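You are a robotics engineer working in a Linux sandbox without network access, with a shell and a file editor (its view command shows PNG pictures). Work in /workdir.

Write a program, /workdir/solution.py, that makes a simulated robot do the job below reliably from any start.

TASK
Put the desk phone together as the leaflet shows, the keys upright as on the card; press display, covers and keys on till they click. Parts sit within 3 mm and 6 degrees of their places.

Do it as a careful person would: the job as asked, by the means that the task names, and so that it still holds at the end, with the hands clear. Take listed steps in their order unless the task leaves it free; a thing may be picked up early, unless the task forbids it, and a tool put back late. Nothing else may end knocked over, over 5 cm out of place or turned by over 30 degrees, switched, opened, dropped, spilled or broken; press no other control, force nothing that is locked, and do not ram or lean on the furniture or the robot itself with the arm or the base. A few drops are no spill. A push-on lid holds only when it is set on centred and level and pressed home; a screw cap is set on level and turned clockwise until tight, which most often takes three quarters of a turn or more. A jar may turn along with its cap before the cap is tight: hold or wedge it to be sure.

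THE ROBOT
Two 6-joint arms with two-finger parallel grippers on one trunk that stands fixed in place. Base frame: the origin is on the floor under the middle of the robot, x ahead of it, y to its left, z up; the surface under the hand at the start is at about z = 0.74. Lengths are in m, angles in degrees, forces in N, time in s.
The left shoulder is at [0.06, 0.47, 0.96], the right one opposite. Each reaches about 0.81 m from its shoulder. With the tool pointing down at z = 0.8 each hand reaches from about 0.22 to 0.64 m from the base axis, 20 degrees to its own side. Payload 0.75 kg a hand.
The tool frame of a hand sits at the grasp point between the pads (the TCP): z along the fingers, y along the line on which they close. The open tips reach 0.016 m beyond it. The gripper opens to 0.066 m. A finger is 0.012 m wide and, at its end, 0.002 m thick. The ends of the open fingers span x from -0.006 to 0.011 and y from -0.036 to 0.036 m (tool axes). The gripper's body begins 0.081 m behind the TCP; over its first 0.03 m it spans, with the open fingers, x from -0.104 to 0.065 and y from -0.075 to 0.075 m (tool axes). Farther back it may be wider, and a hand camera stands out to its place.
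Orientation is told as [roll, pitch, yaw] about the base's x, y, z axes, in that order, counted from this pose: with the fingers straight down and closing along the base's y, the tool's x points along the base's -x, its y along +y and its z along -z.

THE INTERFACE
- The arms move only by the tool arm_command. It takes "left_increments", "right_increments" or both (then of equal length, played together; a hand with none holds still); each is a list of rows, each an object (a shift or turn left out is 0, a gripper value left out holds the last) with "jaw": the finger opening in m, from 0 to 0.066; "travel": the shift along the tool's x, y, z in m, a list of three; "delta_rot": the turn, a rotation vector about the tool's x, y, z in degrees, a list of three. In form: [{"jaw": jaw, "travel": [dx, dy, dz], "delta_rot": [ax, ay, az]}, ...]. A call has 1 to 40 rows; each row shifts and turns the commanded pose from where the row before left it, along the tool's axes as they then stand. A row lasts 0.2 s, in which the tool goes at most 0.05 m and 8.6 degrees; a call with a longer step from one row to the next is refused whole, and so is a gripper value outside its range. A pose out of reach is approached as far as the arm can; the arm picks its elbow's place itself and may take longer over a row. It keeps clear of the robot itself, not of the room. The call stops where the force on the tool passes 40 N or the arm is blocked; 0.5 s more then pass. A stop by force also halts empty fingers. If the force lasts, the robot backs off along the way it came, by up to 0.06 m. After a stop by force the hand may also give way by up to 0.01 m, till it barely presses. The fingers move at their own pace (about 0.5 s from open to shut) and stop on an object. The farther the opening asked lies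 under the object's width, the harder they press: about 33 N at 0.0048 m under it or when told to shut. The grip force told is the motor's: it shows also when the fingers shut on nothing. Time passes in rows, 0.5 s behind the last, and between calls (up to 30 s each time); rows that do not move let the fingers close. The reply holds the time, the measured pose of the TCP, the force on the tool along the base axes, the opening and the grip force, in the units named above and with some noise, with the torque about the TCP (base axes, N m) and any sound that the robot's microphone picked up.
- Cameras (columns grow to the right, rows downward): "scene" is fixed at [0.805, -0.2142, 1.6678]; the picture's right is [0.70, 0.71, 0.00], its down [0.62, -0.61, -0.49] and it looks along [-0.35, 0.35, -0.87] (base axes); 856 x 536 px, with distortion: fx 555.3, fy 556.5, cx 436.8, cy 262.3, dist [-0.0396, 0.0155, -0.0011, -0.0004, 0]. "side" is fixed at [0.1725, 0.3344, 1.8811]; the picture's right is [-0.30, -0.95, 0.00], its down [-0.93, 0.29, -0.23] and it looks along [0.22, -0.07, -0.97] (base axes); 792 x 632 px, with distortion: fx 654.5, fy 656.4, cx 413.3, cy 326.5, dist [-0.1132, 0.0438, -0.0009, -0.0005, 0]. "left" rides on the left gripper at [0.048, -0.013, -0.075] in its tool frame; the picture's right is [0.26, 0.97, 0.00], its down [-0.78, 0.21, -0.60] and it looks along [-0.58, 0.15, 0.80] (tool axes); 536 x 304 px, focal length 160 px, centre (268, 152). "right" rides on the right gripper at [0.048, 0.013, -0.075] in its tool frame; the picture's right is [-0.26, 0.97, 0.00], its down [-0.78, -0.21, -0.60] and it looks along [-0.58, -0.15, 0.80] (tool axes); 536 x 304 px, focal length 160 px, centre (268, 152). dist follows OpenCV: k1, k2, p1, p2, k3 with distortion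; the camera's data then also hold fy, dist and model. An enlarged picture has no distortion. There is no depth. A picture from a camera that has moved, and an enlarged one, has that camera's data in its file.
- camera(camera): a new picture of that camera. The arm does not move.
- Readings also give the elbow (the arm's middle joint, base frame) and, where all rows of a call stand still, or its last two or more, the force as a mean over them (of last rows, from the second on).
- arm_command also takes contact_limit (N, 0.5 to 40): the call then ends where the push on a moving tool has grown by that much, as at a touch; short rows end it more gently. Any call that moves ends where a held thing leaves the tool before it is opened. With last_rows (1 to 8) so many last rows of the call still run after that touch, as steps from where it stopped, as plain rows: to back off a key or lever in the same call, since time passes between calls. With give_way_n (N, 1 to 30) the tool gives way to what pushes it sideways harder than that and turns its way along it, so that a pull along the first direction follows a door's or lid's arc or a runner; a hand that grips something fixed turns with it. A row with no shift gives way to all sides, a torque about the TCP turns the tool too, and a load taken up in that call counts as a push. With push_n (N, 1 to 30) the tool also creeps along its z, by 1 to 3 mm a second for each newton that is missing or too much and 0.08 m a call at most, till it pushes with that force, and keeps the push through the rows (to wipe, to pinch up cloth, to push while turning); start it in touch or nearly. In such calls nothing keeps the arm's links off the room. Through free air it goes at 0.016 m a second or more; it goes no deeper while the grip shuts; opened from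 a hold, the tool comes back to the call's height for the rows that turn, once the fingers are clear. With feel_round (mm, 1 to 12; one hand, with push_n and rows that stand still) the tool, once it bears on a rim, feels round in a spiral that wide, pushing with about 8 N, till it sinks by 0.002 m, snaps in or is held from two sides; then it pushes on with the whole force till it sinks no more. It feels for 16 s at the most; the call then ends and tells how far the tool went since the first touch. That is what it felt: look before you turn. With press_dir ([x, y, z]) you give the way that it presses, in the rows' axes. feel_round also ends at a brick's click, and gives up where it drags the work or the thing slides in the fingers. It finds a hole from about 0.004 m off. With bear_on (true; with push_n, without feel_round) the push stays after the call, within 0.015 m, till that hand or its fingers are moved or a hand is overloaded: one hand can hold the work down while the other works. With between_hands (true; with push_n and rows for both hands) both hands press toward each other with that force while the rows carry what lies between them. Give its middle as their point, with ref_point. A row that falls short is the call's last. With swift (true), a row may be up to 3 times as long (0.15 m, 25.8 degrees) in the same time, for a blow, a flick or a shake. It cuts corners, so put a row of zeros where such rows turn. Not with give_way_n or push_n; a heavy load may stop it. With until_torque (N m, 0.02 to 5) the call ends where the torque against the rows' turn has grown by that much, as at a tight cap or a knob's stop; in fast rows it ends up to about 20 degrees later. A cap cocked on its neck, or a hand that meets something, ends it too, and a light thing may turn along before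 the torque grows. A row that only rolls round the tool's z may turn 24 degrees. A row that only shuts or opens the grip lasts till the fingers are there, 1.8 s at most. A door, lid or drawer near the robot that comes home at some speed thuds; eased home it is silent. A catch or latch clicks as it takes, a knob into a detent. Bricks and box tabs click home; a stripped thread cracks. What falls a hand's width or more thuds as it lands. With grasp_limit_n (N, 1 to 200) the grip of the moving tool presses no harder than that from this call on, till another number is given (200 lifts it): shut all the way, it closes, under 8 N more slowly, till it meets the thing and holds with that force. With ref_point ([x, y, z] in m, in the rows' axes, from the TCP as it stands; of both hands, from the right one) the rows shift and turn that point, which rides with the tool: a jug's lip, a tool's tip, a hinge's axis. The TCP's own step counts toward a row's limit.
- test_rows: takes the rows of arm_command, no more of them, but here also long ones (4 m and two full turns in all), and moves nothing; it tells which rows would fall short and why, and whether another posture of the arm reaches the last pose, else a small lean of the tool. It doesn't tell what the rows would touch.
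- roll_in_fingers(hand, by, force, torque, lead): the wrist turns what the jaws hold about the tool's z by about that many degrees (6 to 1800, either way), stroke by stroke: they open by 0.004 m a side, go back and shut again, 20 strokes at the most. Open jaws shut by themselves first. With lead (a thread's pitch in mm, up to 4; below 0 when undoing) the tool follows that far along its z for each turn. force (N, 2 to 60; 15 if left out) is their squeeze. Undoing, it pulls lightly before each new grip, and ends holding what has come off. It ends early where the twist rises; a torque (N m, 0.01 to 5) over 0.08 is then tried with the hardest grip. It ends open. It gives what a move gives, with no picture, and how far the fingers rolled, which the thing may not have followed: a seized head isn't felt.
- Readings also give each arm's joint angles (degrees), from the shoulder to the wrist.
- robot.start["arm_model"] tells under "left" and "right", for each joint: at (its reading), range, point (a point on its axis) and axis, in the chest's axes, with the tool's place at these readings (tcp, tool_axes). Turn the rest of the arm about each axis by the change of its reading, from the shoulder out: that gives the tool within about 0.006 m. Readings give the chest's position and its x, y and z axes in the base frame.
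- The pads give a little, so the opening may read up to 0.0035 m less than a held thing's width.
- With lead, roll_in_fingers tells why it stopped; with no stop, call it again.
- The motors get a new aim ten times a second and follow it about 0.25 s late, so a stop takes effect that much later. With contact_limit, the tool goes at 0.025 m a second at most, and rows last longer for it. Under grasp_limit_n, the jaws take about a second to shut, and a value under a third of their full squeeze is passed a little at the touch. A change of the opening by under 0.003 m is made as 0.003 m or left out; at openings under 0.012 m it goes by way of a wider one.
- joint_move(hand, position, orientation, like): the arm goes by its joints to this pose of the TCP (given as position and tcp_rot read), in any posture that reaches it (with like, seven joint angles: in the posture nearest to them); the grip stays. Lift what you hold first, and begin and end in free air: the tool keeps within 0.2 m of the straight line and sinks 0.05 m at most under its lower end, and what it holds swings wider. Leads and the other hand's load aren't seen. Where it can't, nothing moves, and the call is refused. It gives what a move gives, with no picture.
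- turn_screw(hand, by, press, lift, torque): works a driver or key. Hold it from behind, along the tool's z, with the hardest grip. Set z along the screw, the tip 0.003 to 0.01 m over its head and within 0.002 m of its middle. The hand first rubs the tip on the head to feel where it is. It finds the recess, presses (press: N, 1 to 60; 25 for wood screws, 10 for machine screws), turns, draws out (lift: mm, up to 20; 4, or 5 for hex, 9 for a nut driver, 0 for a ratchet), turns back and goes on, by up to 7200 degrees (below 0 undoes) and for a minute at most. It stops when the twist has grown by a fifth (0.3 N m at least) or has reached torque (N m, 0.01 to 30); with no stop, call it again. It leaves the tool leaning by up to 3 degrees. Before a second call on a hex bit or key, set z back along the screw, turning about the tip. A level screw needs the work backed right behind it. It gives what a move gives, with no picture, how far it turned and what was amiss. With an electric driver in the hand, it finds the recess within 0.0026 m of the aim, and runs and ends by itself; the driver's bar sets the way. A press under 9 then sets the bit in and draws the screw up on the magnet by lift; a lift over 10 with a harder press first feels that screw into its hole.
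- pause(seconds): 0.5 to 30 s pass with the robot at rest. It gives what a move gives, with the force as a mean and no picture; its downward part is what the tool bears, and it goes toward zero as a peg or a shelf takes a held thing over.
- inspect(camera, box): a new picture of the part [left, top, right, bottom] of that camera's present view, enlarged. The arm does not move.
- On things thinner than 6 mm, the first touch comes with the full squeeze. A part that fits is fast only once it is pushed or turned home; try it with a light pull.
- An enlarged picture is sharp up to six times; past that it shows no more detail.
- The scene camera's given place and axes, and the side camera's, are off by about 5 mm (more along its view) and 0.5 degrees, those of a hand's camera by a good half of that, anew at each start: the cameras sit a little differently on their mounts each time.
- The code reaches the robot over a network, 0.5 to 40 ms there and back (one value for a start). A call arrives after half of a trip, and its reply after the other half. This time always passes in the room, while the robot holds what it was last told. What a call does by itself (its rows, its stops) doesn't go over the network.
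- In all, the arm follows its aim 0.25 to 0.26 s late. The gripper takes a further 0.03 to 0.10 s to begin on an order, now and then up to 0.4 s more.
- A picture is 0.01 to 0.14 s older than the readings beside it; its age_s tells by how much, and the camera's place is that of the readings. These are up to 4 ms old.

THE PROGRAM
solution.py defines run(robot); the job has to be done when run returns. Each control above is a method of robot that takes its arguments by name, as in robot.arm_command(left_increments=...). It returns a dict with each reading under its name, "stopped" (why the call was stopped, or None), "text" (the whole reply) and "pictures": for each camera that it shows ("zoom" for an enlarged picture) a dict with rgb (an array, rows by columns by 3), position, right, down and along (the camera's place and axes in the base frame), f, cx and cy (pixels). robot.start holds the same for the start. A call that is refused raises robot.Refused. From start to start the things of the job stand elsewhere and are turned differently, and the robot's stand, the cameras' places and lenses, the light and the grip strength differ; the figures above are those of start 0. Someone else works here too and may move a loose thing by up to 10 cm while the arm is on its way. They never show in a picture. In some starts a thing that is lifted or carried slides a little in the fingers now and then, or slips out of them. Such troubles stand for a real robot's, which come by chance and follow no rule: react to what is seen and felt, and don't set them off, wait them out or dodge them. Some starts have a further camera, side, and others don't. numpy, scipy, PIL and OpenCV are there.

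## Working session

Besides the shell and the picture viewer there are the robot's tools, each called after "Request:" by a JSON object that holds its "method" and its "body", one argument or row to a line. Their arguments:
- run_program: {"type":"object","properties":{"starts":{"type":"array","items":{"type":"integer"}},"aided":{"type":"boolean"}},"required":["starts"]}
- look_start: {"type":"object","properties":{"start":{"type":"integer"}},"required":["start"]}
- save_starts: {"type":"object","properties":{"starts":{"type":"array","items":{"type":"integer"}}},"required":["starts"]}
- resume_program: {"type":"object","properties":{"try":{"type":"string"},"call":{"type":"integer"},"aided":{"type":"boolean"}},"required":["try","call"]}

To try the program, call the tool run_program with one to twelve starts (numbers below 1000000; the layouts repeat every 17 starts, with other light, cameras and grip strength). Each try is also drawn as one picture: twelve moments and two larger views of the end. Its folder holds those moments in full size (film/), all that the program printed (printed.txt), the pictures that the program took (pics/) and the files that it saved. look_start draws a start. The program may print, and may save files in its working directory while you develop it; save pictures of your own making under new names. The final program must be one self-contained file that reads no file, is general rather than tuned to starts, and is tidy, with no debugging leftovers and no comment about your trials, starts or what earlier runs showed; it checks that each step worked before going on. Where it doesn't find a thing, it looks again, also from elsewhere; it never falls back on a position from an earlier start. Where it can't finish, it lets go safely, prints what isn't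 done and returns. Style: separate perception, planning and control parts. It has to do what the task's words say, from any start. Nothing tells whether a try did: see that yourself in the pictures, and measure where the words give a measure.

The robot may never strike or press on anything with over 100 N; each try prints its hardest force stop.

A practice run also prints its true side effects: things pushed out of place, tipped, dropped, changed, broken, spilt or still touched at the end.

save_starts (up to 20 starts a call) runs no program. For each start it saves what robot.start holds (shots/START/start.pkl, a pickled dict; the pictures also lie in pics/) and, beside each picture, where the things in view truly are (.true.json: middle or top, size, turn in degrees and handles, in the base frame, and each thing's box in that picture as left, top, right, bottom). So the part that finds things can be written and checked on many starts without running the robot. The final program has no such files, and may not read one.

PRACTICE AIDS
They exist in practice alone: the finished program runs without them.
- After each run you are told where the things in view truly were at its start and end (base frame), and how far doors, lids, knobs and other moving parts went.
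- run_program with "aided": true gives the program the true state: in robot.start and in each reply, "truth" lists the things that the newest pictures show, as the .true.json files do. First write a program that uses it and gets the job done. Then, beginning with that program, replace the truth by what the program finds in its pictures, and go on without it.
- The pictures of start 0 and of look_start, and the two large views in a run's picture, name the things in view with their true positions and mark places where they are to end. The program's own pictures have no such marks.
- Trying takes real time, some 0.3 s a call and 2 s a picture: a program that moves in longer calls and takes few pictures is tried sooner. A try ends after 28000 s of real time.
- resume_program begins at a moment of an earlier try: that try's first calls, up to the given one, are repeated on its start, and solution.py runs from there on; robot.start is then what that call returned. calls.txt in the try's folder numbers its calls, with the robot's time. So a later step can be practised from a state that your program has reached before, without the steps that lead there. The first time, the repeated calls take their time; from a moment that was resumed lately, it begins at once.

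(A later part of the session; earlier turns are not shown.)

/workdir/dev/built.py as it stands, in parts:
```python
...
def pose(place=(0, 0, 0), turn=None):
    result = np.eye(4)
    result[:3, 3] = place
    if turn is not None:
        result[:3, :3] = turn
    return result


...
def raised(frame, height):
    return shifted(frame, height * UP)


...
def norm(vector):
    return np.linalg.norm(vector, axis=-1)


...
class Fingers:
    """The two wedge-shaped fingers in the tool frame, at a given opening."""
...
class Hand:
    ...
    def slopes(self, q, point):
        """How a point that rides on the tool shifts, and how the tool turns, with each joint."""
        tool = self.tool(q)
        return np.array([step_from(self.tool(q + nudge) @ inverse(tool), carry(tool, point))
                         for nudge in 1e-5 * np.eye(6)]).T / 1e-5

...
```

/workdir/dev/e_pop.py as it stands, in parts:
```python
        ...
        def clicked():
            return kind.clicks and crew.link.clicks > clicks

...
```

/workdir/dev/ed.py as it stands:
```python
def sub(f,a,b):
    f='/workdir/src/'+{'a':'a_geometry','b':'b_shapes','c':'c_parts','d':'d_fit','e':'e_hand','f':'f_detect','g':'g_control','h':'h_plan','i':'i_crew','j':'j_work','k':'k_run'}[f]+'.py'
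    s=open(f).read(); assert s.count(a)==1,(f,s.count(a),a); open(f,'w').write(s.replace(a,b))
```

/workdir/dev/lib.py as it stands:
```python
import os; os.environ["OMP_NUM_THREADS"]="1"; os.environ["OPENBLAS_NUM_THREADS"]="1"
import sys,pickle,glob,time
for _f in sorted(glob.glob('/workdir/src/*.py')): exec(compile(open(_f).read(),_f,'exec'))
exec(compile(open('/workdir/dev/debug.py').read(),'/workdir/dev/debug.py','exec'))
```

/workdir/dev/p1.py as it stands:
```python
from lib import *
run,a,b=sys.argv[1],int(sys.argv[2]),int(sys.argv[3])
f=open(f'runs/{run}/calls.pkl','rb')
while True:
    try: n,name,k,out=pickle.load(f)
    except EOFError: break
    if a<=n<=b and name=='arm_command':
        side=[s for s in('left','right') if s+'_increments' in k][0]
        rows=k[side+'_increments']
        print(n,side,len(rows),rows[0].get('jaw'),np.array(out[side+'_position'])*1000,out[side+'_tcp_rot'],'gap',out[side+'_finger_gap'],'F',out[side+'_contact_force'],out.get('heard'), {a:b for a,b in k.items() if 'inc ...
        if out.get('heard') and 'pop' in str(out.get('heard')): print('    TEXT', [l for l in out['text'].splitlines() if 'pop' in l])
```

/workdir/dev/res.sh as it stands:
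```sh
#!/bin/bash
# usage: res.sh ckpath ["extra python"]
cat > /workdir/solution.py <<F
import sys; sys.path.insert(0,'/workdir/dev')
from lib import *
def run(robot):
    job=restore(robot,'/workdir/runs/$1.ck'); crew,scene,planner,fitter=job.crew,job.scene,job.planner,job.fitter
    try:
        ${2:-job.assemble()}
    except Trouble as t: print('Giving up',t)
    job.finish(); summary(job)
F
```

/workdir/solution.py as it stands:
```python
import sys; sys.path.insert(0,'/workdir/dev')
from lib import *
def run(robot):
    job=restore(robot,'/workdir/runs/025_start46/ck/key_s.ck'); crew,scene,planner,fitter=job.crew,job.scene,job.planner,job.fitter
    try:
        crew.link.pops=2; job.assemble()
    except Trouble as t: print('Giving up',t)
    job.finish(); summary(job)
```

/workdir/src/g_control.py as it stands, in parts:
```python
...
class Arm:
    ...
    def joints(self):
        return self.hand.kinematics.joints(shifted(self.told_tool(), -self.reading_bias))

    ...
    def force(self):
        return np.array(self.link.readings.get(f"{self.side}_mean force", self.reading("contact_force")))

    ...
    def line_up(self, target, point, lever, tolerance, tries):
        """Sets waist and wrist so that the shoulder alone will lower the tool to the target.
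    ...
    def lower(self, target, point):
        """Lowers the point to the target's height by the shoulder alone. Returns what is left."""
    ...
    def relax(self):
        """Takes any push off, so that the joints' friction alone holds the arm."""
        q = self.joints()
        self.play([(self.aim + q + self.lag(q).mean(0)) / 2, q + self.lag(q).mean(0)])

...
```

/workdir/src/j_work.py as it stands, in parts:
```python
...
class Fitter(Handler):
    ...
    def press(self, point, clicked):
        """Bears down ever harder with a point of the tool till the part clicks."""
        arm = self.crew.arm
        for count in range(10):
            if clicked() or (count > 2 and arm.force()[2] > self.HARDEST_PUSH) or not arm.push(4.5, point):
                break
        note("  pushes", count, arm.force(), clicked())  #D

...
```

Request:
{"method": "resume_program", "body": {
  "try": "025_start46",
  "call": 755,
  "aided": true
}}

```text
start 46: the program ran to its end; ended at 1702 s after 563 calls; force stops 5, the hardest at 40 N; side effects: none; picture: runs/030_start46/film.png
truly, at the start (base frame, m): phone tub middle [0.555, 0.265, 0.752], turned 93.0 degrees; circuit board middle [0.382, 0.501, 0.751], turned -98.0 degrees; phone speaker middle [0.317, 0.294, 0.748], turned 172.0 degrees; hook plunger middle [0.304, 0.358, 0.757], turned -110.0 degrees; spare handset middle [0.442, -0.186, 0.758], turned 84.0 degrees; phone display middle [0.346, 0.158, 0.75], turned -73.0 degrees; cradle cover middle [0.4, 0.702, 0.749], turned 48.0 degrees; keypad cover middle [0.63, 0.525, 0.746], turned -1.0 degrees; eight keycap middle [0.338, -0.063, 0.747], turned -137.0 degrees; star keycap middle [0.479, -0.027, 0.747], turned -100.0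 degrees; three keycap middle [0.647, -0.127, 0.747], turned -150.0 degrees; five keycap middle [0.684, 0.256, 0.747], turned -134.0 degrees; pound keycap middle [0.562, 0.081, 0.747], turned 135.0 degrees; one keycap middle [0.557, 0.122, 0.747], turned -2.0 degrees; seven keycap middle [0.41, 0.095, 0.747], turned 112.0 degrees; zero keycap middle [0.389, -0.006, 0.747], turned 147.0 degrees
truly, at the end (base frame, m): phone tub middle [0.535, 0.261, 0.752], turned 89.0 degrees; circuit board middle [0.536, 0.29, 0.76], turned 89.0 degrees; phone speaker middle [0.561, 0.185, 0.754], turned -41.0 degrees; hook plunger middle [0.514, 0.185, 0.763], turned 89.0 degrees; spare handset middle [0.534, 0.185, 0.787], turned 89.0 degrees; phone display middle [0.481, 0.291, 0.761], turned 89.0 degrees; cradle cover middle [0.534, 0.185, 0.768], turned 89.0 degrees; keypad cover middle [0.535, 0.291, 0.766], turned 89.0 degrees; eight keycap middle [0.579, 0.277, 0.772], turned 89.0 degrees; star keycap middle [0.602, 0.251, 0.773], turned -90.0 degrees; three keycap middle [0.534, 0.304, 0.772], turned 89.0 degrees; five keycap middle [0.556, 0.278, 0.772], turned 88.0 degrees; pound keycap middle [0.603, 0.303, 0.772], turned 89.0 degrees; one keycap middle [0.533, 0.252, 0.772], turned 89.0 degrees; seven keycap middle [0.579, 0.251, 0.772], turned 89.0 degrees; zero keycap middle [0.602, 0.277, 0.772], turned 89.0 degrees
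Not done: a part has popped loose
calls 1318 t=1702 feel 3 fingertips 26 relays 1 cpu 67 snaps 16 pops 2
```

```bash
cd /workdir; grep -n -E "LOOSE|fingertips|pushes|heard|stopped|TROUBLE|SEAT" runs/030_start46/log.txt | cut -c1-200 | head -90
```

```text
1:755 LOOSE 2 press keypad cover
6:763   fingertips left [0.9 0.2 1.0|-0.1 -0.0 -0.4]
7:768   ! heard: snap
8:768   pushes 5 [10.6 -2.7 20.3] True
9:770 LOOSE 1 press key *
14:778   fingertips left [0.6 0.1 0.6|0.1 -0.2 0.1]
15:786   ! stopped in row 3 (left hand): the force on the tool passed its limit at 40 N (the readings are from after the stop); the commanded pose is now the measured one
16:786   pushes 7 [-1.2  0.5  3.7] False
17:788 LOOSE 1 press key 9
22:796   fingertips left [1.1 0.4 1.7|-0.0 0.2 -0.1]
23:804   pushes 8 [20.8 -5.1 32.3] False
24:806 LOOSE 1 press key 8
29:814   fingertips left [3.9 -1.1 1.5|0.0 0.8 -0.1]
30:823   pushes 9 [17.4 -6.7 32.1] False
31:825 LOOSE 1 press key 7
36:833   fingertips left [1.4 0.2 1.8|-0.1 0.1 0.0]
37:841   ! stopped in row 3 (left hand): the force on the tool passed its limit at 40 N (the readings are from after the stop); the commanded pose is now the measured one
38:841   pushes 7 [-1.5  0.2  1.7] False
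39:843 LOOSE 1 press key 6
44:850   fingertips left [1.0 0.3 2.5|0.1 0.3 -0.0]
45:857   pushes 7 [ 7.7 -3.4 32.8] False
46:859 LOOSE 1 press key 5
51:864   fingertips left [0.6 0.1 2.4|-0.1 0.2 0.0]
52:872   pushes 8 [18.2 -5.8 35.5] False
53:874 LOOSE 1 press key 4
58:882   fingertips left [1.4 1.5 2.0|-0.1 0.1 -0.3]
59:891   ! stopped in row 3 (left hand): the force on the tool passed its limit at 40 N (the readings are from after the stop); the commanded pose is now the measured one
60:891   pushes 8 [0.9 0.4 0.2] False
61:893 LOOSE 1 press key 3
66:902   fingertips left [2.2 -0.6 1.6|-0.1 -0.1 0.0]
67:910   pushes 8 [13.3 -4.2 32.6] False
68:912 LOOSE 1 press key 2
73:918   fingertips left [-0.7 -0.3 1.8|0.1 -0.5 -0.1]
74:925   pushes 7 [13.9 -4.6 33. ] False
75:927 LOOSE 1 press key 1
80:933   fingertips left [0.0 -0.7 2.1|-0.0 -0.3 0.3]
81:941   pushes 8 [14.7 -6.9 36.8] False
82:943 LOOSE 1 press cradle cover
87:950   fingertips left [0.5 -0.0 1.4|-0.2 -0.3 0.2]
88:958   pushes 8 [ 15.5 -10.6  31.7] False
89:960 LOOSE 1 press display
94:968   fingertips left [1.0 1.4 0.4|0.0 0.2 -0.3]
95:976   pushes 8 [12.6 -6.1 33.2] False
96:978 LOOSE 1 press keypad cover
101:983   fingertips left [2.1 -0.6 1.9|-0.2 0.4 -0.4]
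102:990   pushes 7 [11.8 -3.3 31.5] False
103:992 LOOSE 1 press key *
108:998   fingertips left [0.3 0.1 1.0|0.1 -0.0 0.2]
109:1006   pushes 8 [19.7 -6.5 32.2] False
110:1008 LOOSE 1 press key 9
115:1015   fingertips left [0.9 -1.3 1.9|0.1 -0.3 -0.2]
116:1023   pushes 8 [19.8 -4.3 31.5] False
117:1025 LOOSE 1 press key 8
122:1033   fingertips left [1.0 0.1 2.0|0.2 -0.1 -0.2]
123:1041   pushes 8 [20.6 -5.9 33.9] False
124:1043 LOOSE 1 press key 7
129:1050   fingertips left [0.2 -0.6 2.2|0.2 -0.0 0.2]
130:1058   pushes 8 [19.5 -6.6 32.1] False
131:1060 LOOSE 1 press key 6
136:1068   fingertips left [2.4 0.4 1.8|0.1 0.5 -0.1]
137:1075   pushes 7 [14.6 -5.6 31.9] False
138:1077 LOOSE 1 press key 5
143:1083   fingertips left [1.2 0.0 2.6|0.0 0.2 0.0]
144:1090   pushes 7 [12.2 -3.4 31.4] False
145:1092 LOOSE 1 press key 4
150:1100   fingertips left [-0.2 1.3 2.4|-0.0 0.0 0.1]
151:1108   pushes 8 [10.6 -4.9 31.2] False
152:1110 LOOSE 1 press key 3
157:1118   fingertips left [0.3 -1.0 0.3|0.1 -0.2 0.1]
158:1126   pushes 8 [13.6 -4.5 32.8] False
159:1128 LOOSE 1 press key 2
164:1133   fingertips left [1.7 0.6 2.2|-0.3 0.5 0.3]
165:1141   pushes 8 [12.  -5.3 32.9] False
166:1143 LOOSE 1 press key 1
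171:1150   fingertips left [0.2 -0.7 1.7|0.1 0.1 -0.2]
172:1158   pushes 8 [15.2 -6.6 32.3] False
173:1160 LOOSE 1 press cradle cover
178:1167   fingertips left [0.6 1.1 1.8|-0.4 -0.0 0.2]
179:1175   ! stopped in row 3 (left hand): the force on the tool passed its limit at 40 N (the readings are from after the stop); the commanded pose is now the measured one
180:1175   pushes 7 [1.1 0.7 0.4] False
181:1177 LOOSE 1 press display
186:1187   fingertips left [-0.2 0.3 1.9|0.3 -0.0 -0.3]
187:1195   pushes 8 [11.5 -4.9 35.3] False
211:1223   ! heard: snap
212:1223   pushes 4 [ 9.5 -4.8 17.9] True
217:1229 SEAT key 0 0.8 [-0.1 0.1 0.6|0.4 -0.1 -0.5] TRUE [ 17. -66.] yaw 0 tilt 0 z [24. 39.]
240:1250   ! stopped in row 2 (left hand): it sank and bears again, or is held from two sides; the commanded pose is now the measured one
243:1256   ! heard: snap
244:1256   pushes 5 [11.9 -2.1 16.4] True
249:1262 SEAT key # 0.81 [-0.9 -0.1 1.7|0.4 0.3 -0.0] TRUE [ 42.2 -66.3] yaw 0 tilt 0 z [24. 39.]
```

```bash
cd /workdir; python3 dev/p1.py 030_start46 756 806; ls runs/030_start46/dbg | head; grep -c . runs/030_start46/log.txt
```

```text
756 left 24 0.066 [526.3 285.5 824.6] [-3.9, -0.4, -19.9] gap 0.0659 F [-4.0, 0.5, 0.2] None {}
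758 left 1 0.0 [527.1 286.1 824.3] [-3.7, -0.4, -19.5] gap 0.0 F [0.5, -0.6, 0.7] None {}
759 left 4 None [524.8 287.5 797.7] [-3.8, -0.7, -19.5] gap 0.0 F [1.2, -1.3, 0.3] None {}
760 left 1 None [525.5 288.4 796.2] [-3.6, -1.0, -19.8] gap 0.0 F [1.5, -0.2, 1.0] None {}
761 left 1 None [525.9 287.6 795.9] [-3.5, -1.1, -19.9] gap 0.0 F [1.0, 0.5, 2.2] None {}
762 left 1 None [524.7 287.7 795.3] [-3.5, -0.8, -19.4] gap 0.0 F [-1.8, 1.7, 0.2] None {}
763 left 3 None [522.9 288.  790.5] [-3.5, -0.3, -19.4] gap 0.0 F [1.3, -0.7, 4.7] None {}
764 left 3 None [522.8 288.1 790.2] [-3.5, -0.3, -19.4] gap 0.0 F [-0.3, 1.2, 9.7] None {}
765 left 3 None [522.8 288.1 790.1] [-3.6, -0.3, -19.4] gap 0.0 F [4.2, -1.0, 13.7] None {}
766 left 3 None [522.6 288.3 790. ] [-3.5, -0.2, -19.5] gap 0.0 F [2.5, -1.2, 14.2] None {}
767 left 3 None [522.6 288.7 789.7] [-3.5, -0.3, -19.5] gap 0.0 F [5.4, -2.1, 18.4] None {}
768 left 3 None [522.5 288.8 789.1] [-3.5, -0.3, -19.5] gap 0.0 F [10.6, -2.7, 20.3] snap {}
769 left 2 None [522.4 289.  789.5] [-3.4, -0.2, -19.5] gap 0.0 F [-3.1, 1.2, -1.0] None {}
770 left 4 None [522.4 288.6 825.8] [-3.5, -0.2, -19.7] gap 0.0 F [4.4, -0.5, -2.3] None {}
771 left 5 0.066 [610.  254.4 834.3] [-3.6, -15.2, -19.7] gap 0.0659 F [-7.6, 2.9, 1.0] None {}
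773 left 1 0.0 [611.6 253.6 834.8] [-3.6, -15.7, -19.7] gap 0.0 F [-2.3, 1.2, 0.5] None {}
774 left 4 None [609.5 256.3 805.3] [-3.5, -15.5, -19.8] gap 0.0 F [0.5, -0.9, 0.7] None {}
775 left 1 None [609.4 256.5 801.1] [-3.5, -15.3, -19.2] gap 0.0 F [-7.2, 3.1, 1.2] None {}
776 left 1 None [611.4 255.2 801.6] [-3.3, -16.0, -19.4] gap 0.0 F [-1.1, 1.1, 0.6] None {}
777 left 1 None [610.  255.4 800.3] [-3.5, -15.6, -19.5] gap 0.0 F [-2.5, 0.8, 1.2] None {}
778 left 2 None [609.7 255.6 799.7] [-3.6, -15.5, -19.5] gap 0.0 F [-1.5, 1.1, 3.1] None {}
779 left 3 None [609.1 255.8 799. ] [-3.5, -15.4, -19.7] gap 0.0 F [-1.7, -0.5, 7.4] None {}
780 left 3 None [608.8 255.9 798.5] [-3.5, -15.2, -19.9] gap 0.0 F [-2.5, -0.9, 11.3] None {}
781 left 3 None [608.8 256.  798.3] [-3.5, -15.5, -19.8] gap 0.0 F [3.5, -2.8, 16.9] None {}
782 left 3 None [608.7 256.  798.2] [-3.5, -15.4, -19.9] gap 0.0 F [4.6, -1.9, 19.5] None {}
783 left 3 None [608.5 256.1 798.1] [-3.6, -15.4, -19.7] gap 0.0 F [7.1, -5.2, 21.8] None {}
784 left 3 None [608.5 256.2 797.9] [-3.6, -15.4, -19.7] gap 0.0 F [15.8, -6.7, 27.6] None {}
785 left 3 None [608.5 256.2 797.8] [-3.6, -15.4, -19.7] gap 0.0 F [15.4, -6.5, 29.4] None {}
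786 left 3 None [607.8 256.2 798.8] [-3.7, -15.4, -19.7] gap 0.0004 F [-1.2, 0.5, 3.7] None {}
787 left 2 None [610.4 256.2 800.7] [-3.4, -16.0, -19.7] gap 0.0 F [6.5, -1.3, -2.4] None {}
788 left 4 None [614.3 254.5 852.3] [-3.5, -18.0, -19.9] gap 0.0 F [4.2, -1.2, -2.7] None {}
789 left 5 None [614.9 253.6 901. ] [-3.6, -18.9, -20.4] gap 0.0 F [-0.4, 0.8, -3.1] None {}
791 left 5 0.066 [585.1 306.7 825.9] [-3.5, -14.2, -14.9] gap 0.0659 F [7.9, -2.8, -2.0] None {}
793 left 1 0.0 [585.2 307.5 825.6] [-3.4, -14.6, -14.7] gap 0.0 F [5.7, -1.9, -2.4] None {}
794 left 4 None [586.9 307.5 803.8] [-3.3, -14.9, -15.0] gap 0.0 F [0.0, 0.7, 2.2] None {}
795 left 1 None [587.8 307.  802.7] [-3.3, -15.4, -14.9] gap 0.0 F [0.9, 0.2, 2.0] None {}
796 left 3 None [586.6 307.3 798.3] [-3.3, -15.0, -14.8] gap 0.0 F [-0.5, 1.2, 3.2] None {}
797 left 3 None [586.5 307.3 798. ] [-3.1, -15.0, -14.7] gap 0.0 F [-0.2, 0.8, 6.9] None {}
798 left 3 None [586.5 307.4 797.8] [-3.1, -15.0, -14.7] gap 0.0 F [0.5, 0.6, 12.9] None {}
799 left 3 None [586.4 307.7 797.5] [-3.1, -15.1, -14.7] gap 0.0 F [5.9, -1.2, 19.2] None {}
800 left 3 None [586.2 307.8 797.5] [-3.2, -15.1, -14.6] gap 0.0 F [8.9, -1.8, 19.8] None {}
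801 left 3 None [586.  307.8 797.3] [-3.1, -15.1, -14.5] gap 0.0 F [11.8, -3.7, 23.3] None {}
802 left 3 None [585.9 307.9 797.3] [-3.1, -15.1, -14.7] gap 0.0 F [12.5, -2.9, 26.8] None {}
803 left 3 None [585.6 308.2 797.2] [-3.1, -15.0, -14.6] gap 0.0 F [17.3, -4.7, 30.7] None {}
804 left 3 None [585.2 308.3 797.2] [-3.1, -15.1, -14.5] gap 0.0 F [20.8, -5.1, 32.3] None {}
805 left 2 None [585.1 307.8 798. ] [-3.0, -15.2, -14.6] gap 0.0 F [0.1, -1.2, 2.4] None {}
806 left 4 None [582.8 308.6 828.8] [-3.0, -14.5, -14.8] gap 0.0 F [-0.1, 0.2, -2.4] None {}
0757_phone.jpg
0757_phone.pkl
0772_phone.jpg
0772_phone.pkl
0792_phone.jpg
0792_phone.pkl
0808_phone.jpg
0808_phone.pkl
0827_phone.jpg
0827_phone.pkl
287
```

```bash
cd /workdir; for r in runs/02[045]_*; do awk -v r=$r '/PLAN/{p=$3" "$4} /fingertips/{f=1} /pushes/{ if(p ~ /^key [0-9*#]/ && (f || $NF=="False")) print r,p,(f?"FT":"hand"),$0; f=0}' $r/log.txt; done
```

```text
runs/020_start27 key 5 hand 636   pushes 9 [ 14.4 -12.7  32.2] False
runs/020_start27 key 5 FT 657   pushes 8 [ 15.6 -14.4  34.4] False
runs/020_start27 key 5 FT 675   pushes 8 [ 15.2 -14.5  32.4] False
runs/020_start27 key 5 FT 692   pushes 7 [ 10.7 -11.6  32. ] False
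runs/024_start35 key * hand 812   pushes 6 [-2.5 -3.6 32.7] False
runs/024_start35 key * FT 829   pushes 4 [ 5.9 -4.1 18.3] True
runs/025_start39 key # hand 896   pushes 9 [-2.5 -1.9 32.2] False
runs/025_start44 key # hand 845   pushes 8 [11.5 14.9 31.8] False
runs/025_start46 key 8 hand 617   pushes 9 [-0.6 -0.3  4.5] False
runs/025_start48 key 7 hand 562   pushes 9 [ 5.1 -0.7 30.1] False
```

```bash
cd /workdir/dev; cat > e_pop2.py <<'E'
from ed import sub
sub('e','''    TIP = np.array([4.0, 0.0, 15.3])  # middle of the line between the fingertips
''','''    TIP = np.array([4.0, 0.0, 15.3])  # middle of the line between the fingertips
    CORNER = np.array([8.0, 0.0, 15.5])  # where the shut fingers first touch what they press
''')
sub('h','''pose(point - turn @ Fingers.TIP + 5 * abs(np.sin(lean * DEG)) * UP, turn)''','''pose(point - turn @ Fingers.CORNER, turn)''')
sub('j','''        arm.line_up(tool, Fingers.TIP, 20, 0.8, 3)
        arm.lower(raised(tool, -2), Fingers.TIP)
''','''        arm.line_up(tool, Fingers.CORNER, 20, 0.8, 3)
        arm.lower(raised(tool, -2), Fingers.CORNER)
''')
sub('j','''        self.press(Fingers.TIP, clicked)
        arm.relax()
''','''        self.press(Fingers.CORNER, clicked)
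        arm.relax()
''')
E
python3 e_pop2.py; cd ..; bash dev/res.sh 025_start46/ck/key_s "crew.link.pops=2; [fitter.press_with_fingertips(scene.things[n],fitter.listen(scene.things[n].kind)) for n in ('keypad cover','key *')]; return"
```

```text
(no output)
```

Request:
{"method": "resume_program", "body": {
  "try": "025_start46",
  "call": 755,
  "aided": true
}}

```text
start 46: the program ran to its end; ended at 1038 s after 27 calls; force stops 0; side effects: none; picture: runs/031_start46/film.png
truly, at the start (base frame, m): phone tub middle [0.555, 0.265, 0.752], turned 93.0 degrees; circuit board middle [0.382, 0.501, 0.751], turned -98.0 degrees; phone speaker middle [0.317, 0.294, 0.748], turned 172.0 degrees; hook plunger middle [0.304, 0.358, 0.757], turned -110.0 degrees; spare handset middle [0.442, -0.186, 0.758], turned 84.0 degrees; phone display middle [0.346, 0.158, 0.75], turned -73.0 degrees; cradle cover middle [0.4, 0.702, 0.749], turned 48.0 degrees; keypad cover middle [0.63, 0.525, 0.746], turned -1.0 degrees; eight keycap middle [0.338, -0.063, 0.747], turned -137.0 degrees; star keycap middle [0.479, -0.027, 0.747], turned -100.0 degrees; three keycap middle [0.647, -0.127, 0.747], turned -150.0 degrees; five keycap middle [0.684, 0.256, 0.747], turned -134.0 degrees; pound keycap middle [0.562, 0.081, 0.747], turned 135.0 degrees; one keycap middle [0.557, 0.122, 0.747], turned -2.0 degrees; seven keycap middle [0.41, 0.095, 0.747], turned 112.0 degrees; zero keycap middle [0.389, -0.006, 0.747], turned 147.0 degrees
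truly, at the end (base frame, m): phone tub middle [0.544, 0.259, 0.752], turned 90.0 degrees; circuit board middle [0.544, 0.288, 0.76], turned 90.0 degrees; hook plunger middle [0.525, 0.183, 0.763], turned 90.0 degrees; spare handset middle [0.442, -0.186, 0.758], turned 84.0 degrees; phone display middle [0.489, 0.288, 0.761], turned 90.0 degrees; cradle cover middle [0.544, 0.183, 0.768], turned 90.0 degrees; keypad cover middle [0.544, 0.288, 0.766], turned 90.0 degrees; eight keycap middle [0.587, 0.276, 0.772], turned 90.0 degrees; star keycap middle [0.61, 0.251, 0.772], turned -89.0 degrees; three keycap middle [0.541, 0.302, 0.772], turned 90.0 degrees; five keycap middle [0.564, 0.276, 0.772], turned 90.0 degrees; pound keycap middle [0.562, 0.081, 0.747], turned 135.0 degrees; one keycap middle [0.541, 0.25, 0.772], turned 90.0 degrees; seven keycap middle [0.587, 0.25, 0.772], turned 90.0 degrees; zero keycap middle [0.389, -0.006, 0.747], turned 147.0 degrees; four keycap middle [0.564, 0.25, 0.772], turned 90.0 degrees
```

```bash
cd /workdir; r=$(ls runs | tail -1); grep -E "fingertips|pushes|heard|stopped" runs/$r/log.txt; python3 dev/p1.py $r 774 790
```

```text
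763   fingertips left [-1.2 -0.3 1.2|0.1 -0.6 0.3]
768   ! heard: snap
768   pushes 5 [10.3 -3.9 19.3] True
778   fingertips left [0.9 -0.4 0.9|0.0 -0.0 -0.0]
780   ! heard: snap
780   pushes 2 [ 3.4 -0.8 12.2] True
774 left 4 None [613.5 254.5 805.3] [-3.4, -15.4, -19.6] gap 0.0 F [1.5, 0.0, 1.7] None {}
775 left 1 None [613.9 252.5 802.4] [-3.9, -15.5, -19.4] gap 0.0 F [-4.7, 2.1, 1.9] None {}
776 left 1 None [615.6 253.4 802.4] [-3.4, -15.9, -19.6] gap 0.0 F [1.0, 0.3, 1.2] None {}
777 left 1 None [615.1 253.2 802.2] [-3.6, -15.8, -19.5] gap 0.0 F [0.1, 0.1, 0.9] None {}
778 left 2 None [613.4 253.7 799.5] [-3.6, -15.3, -19.4] gap 0.0 F [-3.9, 1.0, 4.1] None {}
779 left 3 None [613.1 253.8 799.1] [-3.7, -15.1, -19.4] gap 0.0 F [-3.4, 1.9, 8.0] None {}
780 left 3 None [612.9 253.8 798. ] [-3.7, -15.0, -19.4] gap 0.0 F [3.4, -0.8, 12.2] snap {}
781 left 2 None [613.7 253.9 798.3] [-3.8, -15.3, -19.5] gap 0.0 F [3.2, -3.2, 3.8] None {}
782 left 4 None [612.2 254.8 833.6] [-3.8, -15.4, -19.5] gap 0.0 F [-0.9, -0.2, -3.1] None {}
```

```bash
cd /workdir/dev; cat > e_pop3.py <<'E'
from ed import sub
sub('g','''        """Bears down harder with a point that already rests on something."""
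        step = -newtons * self.hand.slopes(self.joints(), point)[2] / self.STIFFNESS
''','''        """Bears down harder with a point that already rests on something, easing any pull to the side."""
        sideways = self.force() * (1, 1, 0)
        change = newtons * UP - 0.6 * sideways * max(1 - 3 / (norm(sideways) + 0.1), 0)
        step = -change @ self.hand.slopes(self.joints(), point)[:3] / self.STIFFNESS
''')
E
python3 e_pop3.py; cd ..; bash dev/res.sh 025_start46/ck/key_s "crew.link.pops=2; [fitter.press_with_fingertips(scene.things[n],fitter.listen(scene.things[n].kind)) for n in ('keypad cover','key *','key 9','key 1','display','cradle cover')]; return"
```

```text
(no output)
```

Request:
{"method": "resume_program", "body": {
  "try": "025_start46",
  "call": 755,
  "aided": true
}}

```text
start 46: the program ran to its end; ended at 1115 s after 95 calls; force stops 0; side effects: none; picture: runs/032_start46/film.png
truly, at the start (base frame, m): phone tub middle [0.555, 0.265, 0.752], turned 93.0 degrees; circuit board middle [0.382, 0.501, 0.751], turned -98.0 degrees; phone speaker middle [0.317, 0.294, 0.748], turned 172.0 degrees; hook plunger middle [0.304, 0.358, 0.757], turned -110.0 degrees; spare handset middle [0.442, -0.186, 0.758], turned 84.0 degrees; phone display middle [0.346, 0.158, 0.75], turned -73.0 degrees; cradle cover middle [0.4, 0.702, 0.749], turned 48.0 degrees; keypad cover middle [0.63, 0.525, 0.746], turned -1.0 degrees; eight keycap middle [0.338, -0.063, 0.747], turned -137.0 degrees; star keycap middle [0.479, -0.027, 0.747], turned -100.0 degrees; three keycap middle [0.647, -0.127, 0.747], turned -150.0 degrees; five keycap middle [0.684, 0.256, 0.747], turned -134.0 degrees; pound keycap middle [0.562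, 0.081, 0.747], turned 135.0 degrees; one keycap middle [0.557, 0.122, 0.747], turned -2.0 degrees; seven keycap middle [0.41, 0.095, 0.747], turned 112.0 degrees; zero keycap middle [0.389, -0.006, 0.747], turned 147.0 degrees
truly, at the end (base frame, m): phone tub middle [0.544, 0.259, 0.752], turned 90.0 degrees; circuit board middle [0.544, 0.288, 0.76], turned 90.0 degrees; hook plunger middle [0.524, 0.183, 0.763], turned 91.0 degrees; spare handset middle [0.442, -0.186, 0.758], turned 84.0 degrees; phone display middle [0.489, 0.288, 0.761], turned 90.0 degrees; cradle cover middle [0.544, 0.183, 0.768], turned 90.0 degrees; keypad cover middle [0.543, 0.288, 0.766], turned 90.0 degrees; eight keycap middle [0.587, 0.277, 0.772], turned 90.0 degrees; star keycap middle [0.611, 0.251, 0.772], turned -89.0 degrees; three keycap middle [0.541, 0.302, 0.772], turned 90.0 degrees; five keycap middle [0.564, 0.276, 0.772], turned 90.0 degrees; pound keycap middle [0.562, 0.081, 0.747], turned 135.0 degrees; one keycap middle [0.542, 0.25, 0.772], turned 90.0 degrees; seven keycap middle [0.588, 0.251, 0.772], turned 90.0 degrees; zero keycap middle [0.389, -0.006, 0.747], turned 147.0 degrees; four keycap middle [0.565, 0.25, 0.772], turned 90.0 degrees
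```

```bash
cd /workdir; r=$(ls runs | tail -1); grep -E "fingertips|pushes|heard|stopped" runs/$r/log.txt; python3 dev/p1.py $r 756 860 | grep -E "left 3 None" | cut -d' ' -f1,5-
```

```text
763   fingertips left [1.0 0.5 0.9|-0.2 -0.0 0.1]
769   ! heard: snap
769   pushes 6 [ 3.4  0.4 26.6] True
777   fingertips left [0.9 1.2 0.7|-0.0 0.2 -0.3]
779   ! heard: snap
779   pushes 2 [ 4.4 -3.1 12.2] True
789   fingertips left [1.8 -0.1 1.3|-0.2 0.3 0.1]
797   pushes 8 [ 1.9  0.1 31.2] False
806   fingertips left [-0.9 -0.6 1.9|0.1 -0.5 0.4]
814   pushes 8 [ 5.8 -2.5 32.6] False
823   fingertips left [0.8 -0.4 2.8|-0.1 0.3 0.1]
831   pushes 8 [ 3.5 -0.8 32.3] False
840   fingertips left [-0.4 -0.4 -0.7|-0.0 0.0 -0.3]
848   pushes 8 [ 3.9 -2.7 33. ] False
763 [526.6 287.  790.7] [-3.4, -0.3, -19.9] gap 0.0 F [-0.1, 1.4, 2.8] None {}
764 [526.3 287.1 790.5] [-3.4, -0.3, -19.9] gap 0.0 F [-0.9, 1.4, 5.5] None {}
765 [526.4 287.1 790.3] [-3.5, -0.3, -19.9] gap 0.0 F [0.9, -0.1, 12.7] None {}
766 [526.4 287.1 789.8] [-3.5, -0.3, -19.9] gap 0.0 F [3.3, -0.9, 17.2] None {}
767 [526.4 287.1 789.7] [-3.5, -0.3, -19.9] gap 0.0 F [5.1, -1.2, 18.0] None {}
768 [526.4 287.2 789.4] [-3.5, -0.4, -19.9] gap 0.0 F [5.7, -2.2, 20.9] None {}
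769 [526.8 287.5 788.9] [-3.4, -0.5, -19.9] gap 0.0 F [3.4, 0.4, 26.6] snap {}
777 [613.4 255.1 799.6] [-3.6, -15.1, -19.2] gap 0.0 F [-6.0, 2.2, 3.6] None {}
778 [613.  255.3 799.1] [-3.6, -15.0, -19.2] gap 0.0 F [0.0, -1.0, 7.6] None {}
779 [613.  255.4 798. ] [-3.6, -15.0, -19.3] gap 0.0 F [4.4, -3.1, 12.2] snap {}
789 [588.6 306.9 798.3] [-3.1, -14.9, -15.0] gap 0.0 F [-2.3, 1.2, 3.7] None {}
790 [588.7 306.9 797.9] [-2.9, -15.0, -15.0] gap 0.0 F [-1.0, 1.2, 8.6] None {}
791 [588.7 306.9 797.8] [-3.0, -15.0, -15.0] gap 0.0 F [-0.3, 0.4, 13.0] None {}
792 [589.  306.8 797.4] [-3.0, -15.0, -15.0] gap 0.0 F [6.5, -1.9, 18.3] None {}
793 [588.9 306.8 797.3] [-2.8, -15.1, -15.1] gap 0.0 F [3.6, -1.4, 20.0] None {}
794 [588.8 307.  797.2] [-2.8, -15.3, -15.0] gap 0.0 F [4.3, -1.0, 22.7] None {}
795 [588.7 307.  797.2] [-2.8, -15.3, -15.0] gap 0.0 F [9.3, -1.5, 24.3] None {}
796 [588.6 307.  797.2] [-2.8, -15.3, -15.0] gap 0.0 F [5.8, -1.8, 26.6] None {}
797 [588.8 307.  797. ] [-2.8, -15.4, -15.0] gap 0.0 F [1.9, 0.1, 31.2] None {}
806 [548.2 247.6 796.7] [-3.9, -0.8, -23.5] gap 0.0 F [-6.3, 3.3, 2.7] None {}
807 [548.2 247.6 796.6] [-3.8, -0.7, -23.5] gap 0.0 F [3.5, -1.5, 9.3] None {}
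808 [548.2 247.6 796.4] [-3.8, -0.8, -23.5] gap 0.0 F [5.3, -2.0, 15.0] None {}
809 [548.2 247.7 796.4] [-3.8, -0.8, -23.5] gap 0.0 F [4.9, -2.4, 15.7] None {}
810 [548.2 247.7 796.2] [-3.7, -0.8, -23.4] gap 0.0 F [3.1, -2.7, 20.4] None {}
811 [548.2 247.7 796.2] [-3.7, -0.8, -23.4] gap 0.0 F [1.1, 0.4, 22.3] None {}
812 [548.4 247.9 795.8] [-3.6, -0.9, -23.4] gap 0.0 F [6.7, -3.1, 28.1] None {}
813 [548.3 247.9 795.9] [-3.6, -1.0, -23.4] gap 0.0 F [-0.4, 0.1, 25.7] None {}
814 [548.4 247.9 795.8] [-3.6, -1.0, -23.4] gap 0.0 F [5.8, -2.5, 32.6] None {}
824 [494.  286.  787.7] [-3.3, 0.0, -21.0] gap 0.0 F [1.2, 1.2, 9.4] None {}
825 [494.  286.  787.6] [-3.3, -0.1, -21.1] gap 0.0 F [1.8, -0.3, 14.6] None {}
826 [494.  286.1 787.5] [-3.2, -0.1, -21.1] gap 0.0 F [6.1, -1.6, 16.9] None {}
827 [494.  286.1 787.4] [-3.2, -0.1, -21.1] gap 0.0 F [3.2, 0.0, 21.5] None {}
828 [494.  286.2 787.4] [-3.2, -0.4, -21.0] gap 0.0 F [5.5, -1.7, 24.6] None {}
829 [494.  286.1 787.2] [-3.2, -0.6, -21.0] gap 0.0 F [5.1, -0.3, 29.1] None {}
830 [494.  286.1 787.2] [-3.3, -0.6, -21.0] gap 0.0 F [1.5, 1.2, 27.3] None {}
831 [494.  286.2 787.1] [-3.3, -0.6, -21.0] gap 0.0 F [3.5, -0.8, 32.3] None {}
840 [547.7 184.7 799.3] [-3.4, -15.2, -27.8] gap 0.0 F [0.0, -0.2, 1.4] None {}
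841 [546.8 185.2 796.7] [-3.3, -15.0, -27.7] gap 0.0 F [1.5, -0.9, 7.3] None {}
842 [546.8 185.3 796.6] [-3.4, -15.1, -28.0] gap 0.0 F [3.2, -1.3, 12.0] None {}
843 [546.8 185.3 796.5] [-3.3, -15.3, -28.0] gap 0.0 F [8.0, -3.8, 16.5] None {}
844 [546.8 185.4 796.4] [-3.3, -15.3, -28.0] gap 0.0 F [2.7, -0.8, 16.8] None {}
845 [546.8 185.4 796.4] [-3.3, -15.3, -28.0] gap 0.0 F [3.5, -1.5, 18.7] None {}
846 [546.9 185.4 796.2] [-3.3, -15.3, -28.0] gap 0.0 F [8.7, -3.2, 25.3] None {}
847 [546.9 185.4 796.2] [-3.3, -15.4, -28.0] gap 0.0 F [5.6, -3.9, 28.0] None {}
848 [546.9 185.3 796.1] [-3.2, -15.4, -28.0] gap 0.0 F [3.9, -2.7, 33.0] None {}
```

```bash
cd /workdir; for r in runs/019_* runs/02[045]_*; do awk -v r=$r '/PLAN/{p=$3" "$4} /pushes/{ if(p !~ /^key [0-9*#]/) print p,$0}' $r/log.txt; done | sed 's/[][]/ /g' | awk '{n=NF; printf "%s %.0f/%.0f%s\n",$1,$(n-1),sqrt($(n-2)^2+$(n-3)^2),($n=="True"?"":"F")}' | sort -k1,1 -k2,2n | awk '{a[$1]=a[$1]" "$2} END{for(k in a) print k,a[k]}'
```

```text
display  10/0 10/5 18/1 18/2 18/2 18/2 18/2 18/6 18/9 19/12 19/2 19/8 20/1 20/3 21/0 21/9 21/9 22/7 22/9 23/11 23/11 23/13 23/17 23/2 24/6 24/8 25/11 25/14 25/15 25/2 27/10 27/16
cradle  9/2 12/1 13/2 14/4 14/5 14/6 14/8 16/10 16/3 17/10 17/2 17/2 17/3 17/3 18/1 18/12 18/2 18/9 19/11 19/2 19/2 19/7 20/1 20/12 20/12 20/7 21/6 22/2 23/4 24/14 26/13 27/5 31/16F 33/12F 33/9F 35/15F
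keypad  8/0F 16/4 17/3 18/8 19/10 19/7 19/9 20/16 20/8 21/10 21/11 21/14 21/9 22/11 22/15 22/7 22/7 22/9 22/9 22/9 23/11 23/12 23/17 23/9 24/10 24/12 24/13 24/13 24/16 24/6 25/13 28/9F 31/13F 31/2F 31/8F 33/12F 34/3F 37/15F
```

```bash
cd /workdir; for r in runs/019_* runs/02[045]_*; do awk -v r=$r '/PLAN/{p=$3" "$4} /fingertips/{f=1} /TROUBLE/{if(q) print "    ",$0} /checkpoint/{if($4!~/trouble/) q=0} /pushes/{ if(p !~ /^key [0-9*#]/ && ($NF=="False" || q)) {print r,p,(f?"FT":"hand"),$0; q=1}; f=0}' $r/log.txt; done
```

```text
runs/019_start17 keypad cover hand 293   pushes 8 [ 5.6 -5.8 31.4] False
runs/019_start17 keypad cover FT 310   pushes 4 [ 7.7 -3.2 18.2] True
runs/019_start19 keypad cover hand 333   pushes 8 [ 9.7 -6.5 33.1] False
runs/019_start19 keypad cover FT 350   pushes 5 [10.1 -5.1 22. ] True
runs/019_start20 keypad cover hand 319   pushes 9 [ 7.1 -4.8 27.8] False
runs/019_start20 keypad cover FT 336   pushes 5 [ 9.5 -7.  23.7] True
runs/019_start21 keypad cover hand 292   pushes 9 [ 2.8 -0.8 34.3] False
runs/019_start21 keypad cover FT 308   pushes 5 [ 6.  -2.9 22. ] True
runs/019_start22 keypad cover hand 290   pushes 9 [ 9.8 -9.1 31.3] False
runs/019_start22 keypad cover FT 306   pushes 5 [ 7.4 -5.  22.1] True
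runs/019_start23 keypad cover hand 320   pushes 8 [ 1.  -1.8 31.1] False
runs/019_start23 keypad cover FT 336   pushes 4 [ 2.4 -2.4 16.8] True
runs/019_start24 keypad cover hand 424   pushes 8 [  5.1 -14.   37.3] False
runs/019_start24 keypad cover FT 442   pushes 5 [ 6.  -6.7 21.9] True
runs/019_start25 keypad cover hand 318   pushes 8 [ 0.  -0.5  7.7] False
runs/019_start25 keypad cover FT 339   pushes 6 [ 9.7 -5.3 23.3] True
runs/025_start39 cradle cover hand 274   pushes 7 [14.1 -7.5 31.3] False
runs/025_start39 cradle cover FT 292   pushes 7 [ 6.9 -5.6 32.8] False
runs/025_start39 cradle cover FT 308   pushes 7 [10.9 -3.8 33.4] False
runs/025_start39 cradle cover FT 325   pushes 8 [12.7 -7.4 34.7] False
     327 TROUBLE the cradle cover does not click in 
runs/025_start39 cradle cover hand 375   pushes 1 [-1.2 -1.8 12.8] True
```

```bash
cd /workdir/dev; python3 - <<'E'
from ed import sub
sub('j','HARDEST_PUSH = 31.0','HARDEST_PUSH = 33.5')
sub('j','''        for count in range(10):
            if clicked() or''','''        for count in range(12):
            if clicked() or''')
E
cd ..; python3 dev/build.py; cp dev/built.py solution.py; rm -rf dev/src_bak5; cp -r src dev/src_bak5
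```

```text
undefined set()
unused defs []
unused in edges_from {'eye'}
unused in hides {'eye'}
lines 2530 longest 131
```

Request:
{"method": "run_program", "body": {
  "starts": [49,50]
}}

```text
start 49: the program ran to its end; ended at 1054 s after 824 calls; force stops 0; side effects: none; picture: runs/033_start49/film.png
truly, at the start (base frame, m): phone tub middle [0.587, 0.164, 0.752], turned -168.0 degrees; circuit board middle [0.412, 0.391, 0.751], turned -88.0 degrees; phone speaker middle [0.412, -0.018, 0.748], turned -41.0 degrees; hook plunger middle [0.424, -0.154, 0.757], turned 111.0 degrees; spare handset middle [0.453, -0.297, 0.758], turned 139.0 degrees; phone display middle [0.322, 0.104, 0.75], turned -116.0 degrees; cradle cover middle [0.417, 0.595, 0.749], turned -80.0 degrees; keypad cover middle [0.596, 0.406, 0.746], turned -2.0 degrees; eight keycap middle [0.475, -0.174, 0.747], turned 105.0 degrees; star keycap middle [0.527, -0.082, 0.747], turned -44.0 degrees; three keycap middle [0.357, -0.119, 0.747], turned -66.0 degrees; five keycap middle [0.515, -0.163, 0.747], turned 85.0 degrees; pound keycap middle [0.553, -0.03, 0.747], turned -40.0 degrees; one keycap middle [0.402, 0.051, 0.747], turned -38.0 degrees; seven keycap middle [0.485, -0.057, 0.747], turned 152.0 degrees; zero keycap middle [0.464, -0.119, 0.747], turned 85.0 degrees
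truly, at the end (base frame, m): phone tub middle [0.58, 0.291, 0.752], turned -86.0 degrees; circuit board middle [0.689, 0.333, 0.781], turned -96.0 degrees; phone speaker middle [0.547, 0.365, 0.754], turned 84.0 degrees; hook plunger middle [0.594, 0.369, 0.763], turned -85.0 degrees; spare handset middle [0.453, -0.297, 0.758], turned 139.0 degrees; phone display middle [0.735, 0.325, 0.77], turned 83.0 degrees; cradle cover middle [0.575, 0.367, 0.768], turned -86.0 degrees; keypad cover middle [0.69, 0.328, 0.791], turned -95.0 degrees; eight keycap middle [0.475, -0.174, 0.747], turned 105.0 degrees; star keycap middle [0.527, -0.082, 0.747], turned -44.0 degrees; three keycap middle [0.357, -0.119, 0.747], turned -66.0 degrees; five keycap middle [0.515, -0.163, 0.747], turned 85.0 degrees; pound keycap middle [0.553, -0.03, 0.747], turned -40.0 degrees; one keycap middle [0.402, 0.051, 0.747], turned -38.0 degrees; seven keycap middle [0.485, -0.057, 0.747], turned 152.0 degrees; zero keycap middle [0.464, -0.119, 0.747], turned 85.0 degrees
Setback with the keypad cover: the phone is not where it was
Setback with the keypad cover: the arm was stopped on its way
Setback with the keypad cover: the arm was stopped on its way
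Setback with the keypad cover: the arm was stopped on its way
Setback with the keypad cover: the tub is not to be found
Setback with the keypad cover: the tub is not to be found
Setback with the keypad cover: the tub is not to be found
Setback with the keypad cover: the tub is not to be found
Giving up: the keypad cover could not be fitted
Not done: the keypad cover is not fitted; the key 1 is not fitted; the key 2 is not fitted; the key 3 is not fitted; the key 4 is not fitted; the key 5 is not fitted; the key 6 is not fitted; the key 7 is not fitted; the key 8 is not fitted; the key 9 is not fitted; the key * is not fitted; the key 0 is not fitted; the key # is not fitted; the handset is not fitted; a part has popped loose

start 50: the program ran to its end; ended at 1146 s after 884 calls; force stops 1, the hardest at 41 N; side effects: none; picture: runs/033_start50/film.png
truly, at the start (base frame, m): phone tub middle [0.503, 0.321, 0.752], turned -86.0 degrees; circuit board middle [0.376, 0.535, 0.751], turned -90.0 degrees; phone speaker middle [0.338, 0.408, 0.748], turned -141.0 degrees; hook plunger middle [0.299, 0.197, 0.757], turned 149.0 degrees; spare handset middle [0.453, -0.12, 0.758], turned -66.0 degrees; phone display middle [0.35, 0.258, 0.75], turned -86.0 degrees; cradle cover middle [0.363, 0.743, 0.749], turned -149.0 degrees; keypad cover middle [0.588, 0.571, 0.746], turned 22.0 degrees; eight keycap middle [0.375, 0.083, 0.747], turned 130.0 degrees; star keycap middle [0.578, 0.032, 0.747], turned -158.0 degrees; three keycap middle [0.424, 0.106, 0.747], turned -38.0 degrees; five keycap middle [0.591, 0.165, 0.747], turned -52.0 degrees; pound keycap middle [0.372, 0.129, 0.747], turned 129.0 degrees; one keycap middle [0.381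, 0.036, 0.747], turned 5.0 degrees; seven keycap middle [0.487, 0.115, 0.747], turned -168.0 degrees; zero keycap middle [0.689, 0.168, 0.747], turned 156.0 degrees
truly, at the end (base frame, m): phone tub middle [0.505, 0.308, 0.752], turned -86.0 degrees; circuit board middle [0.508, 0.28, 0.76], turned -86.0 degrees; phone speaker middle [0.471, 0.382, 0.754], turned 133.0 degrees; hook plunger middle [0.519, 0.385, 0.763], turned -86.0 degrees; spare handset middle [0.5, 0.384, 0.787], turned -86.0 degrees; phone display middle [0.563, 0.284, 0.761], turned 94.0 degrees; cradle cover middle [0.499, 0.384, 0.768], turned -86.0 degrees; keypad cover middle [0.508, 0.279, 0.766], turned -86.0 degrees; eight keycap middle [0.464, 0.288, 0.772], turned -86.0 degrees; star keycap middle [0.439, 0.313, 0.772], turned 94.0 degrees; three keycap middle [0.511, 0.266, 0.772], turned -86.0 degrees; five keycap middle [0.487, 0.29, 0.772], turned -86.0 degrees; pound keycap middle [0.443, 0.261, 0.772], turned -86.0 degrees; one keycap middle [0.507, 0.318, 0.772], turned -86.0 degrees; seven keycap middle [0.462, 0.314, 0.772], turned -86.0 degrees; zero keycap middle [0.441, 0.287, 0.772], turned -86.0 degrees
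Setback with the handset: the handset has slipped out
The phone is put together.
```

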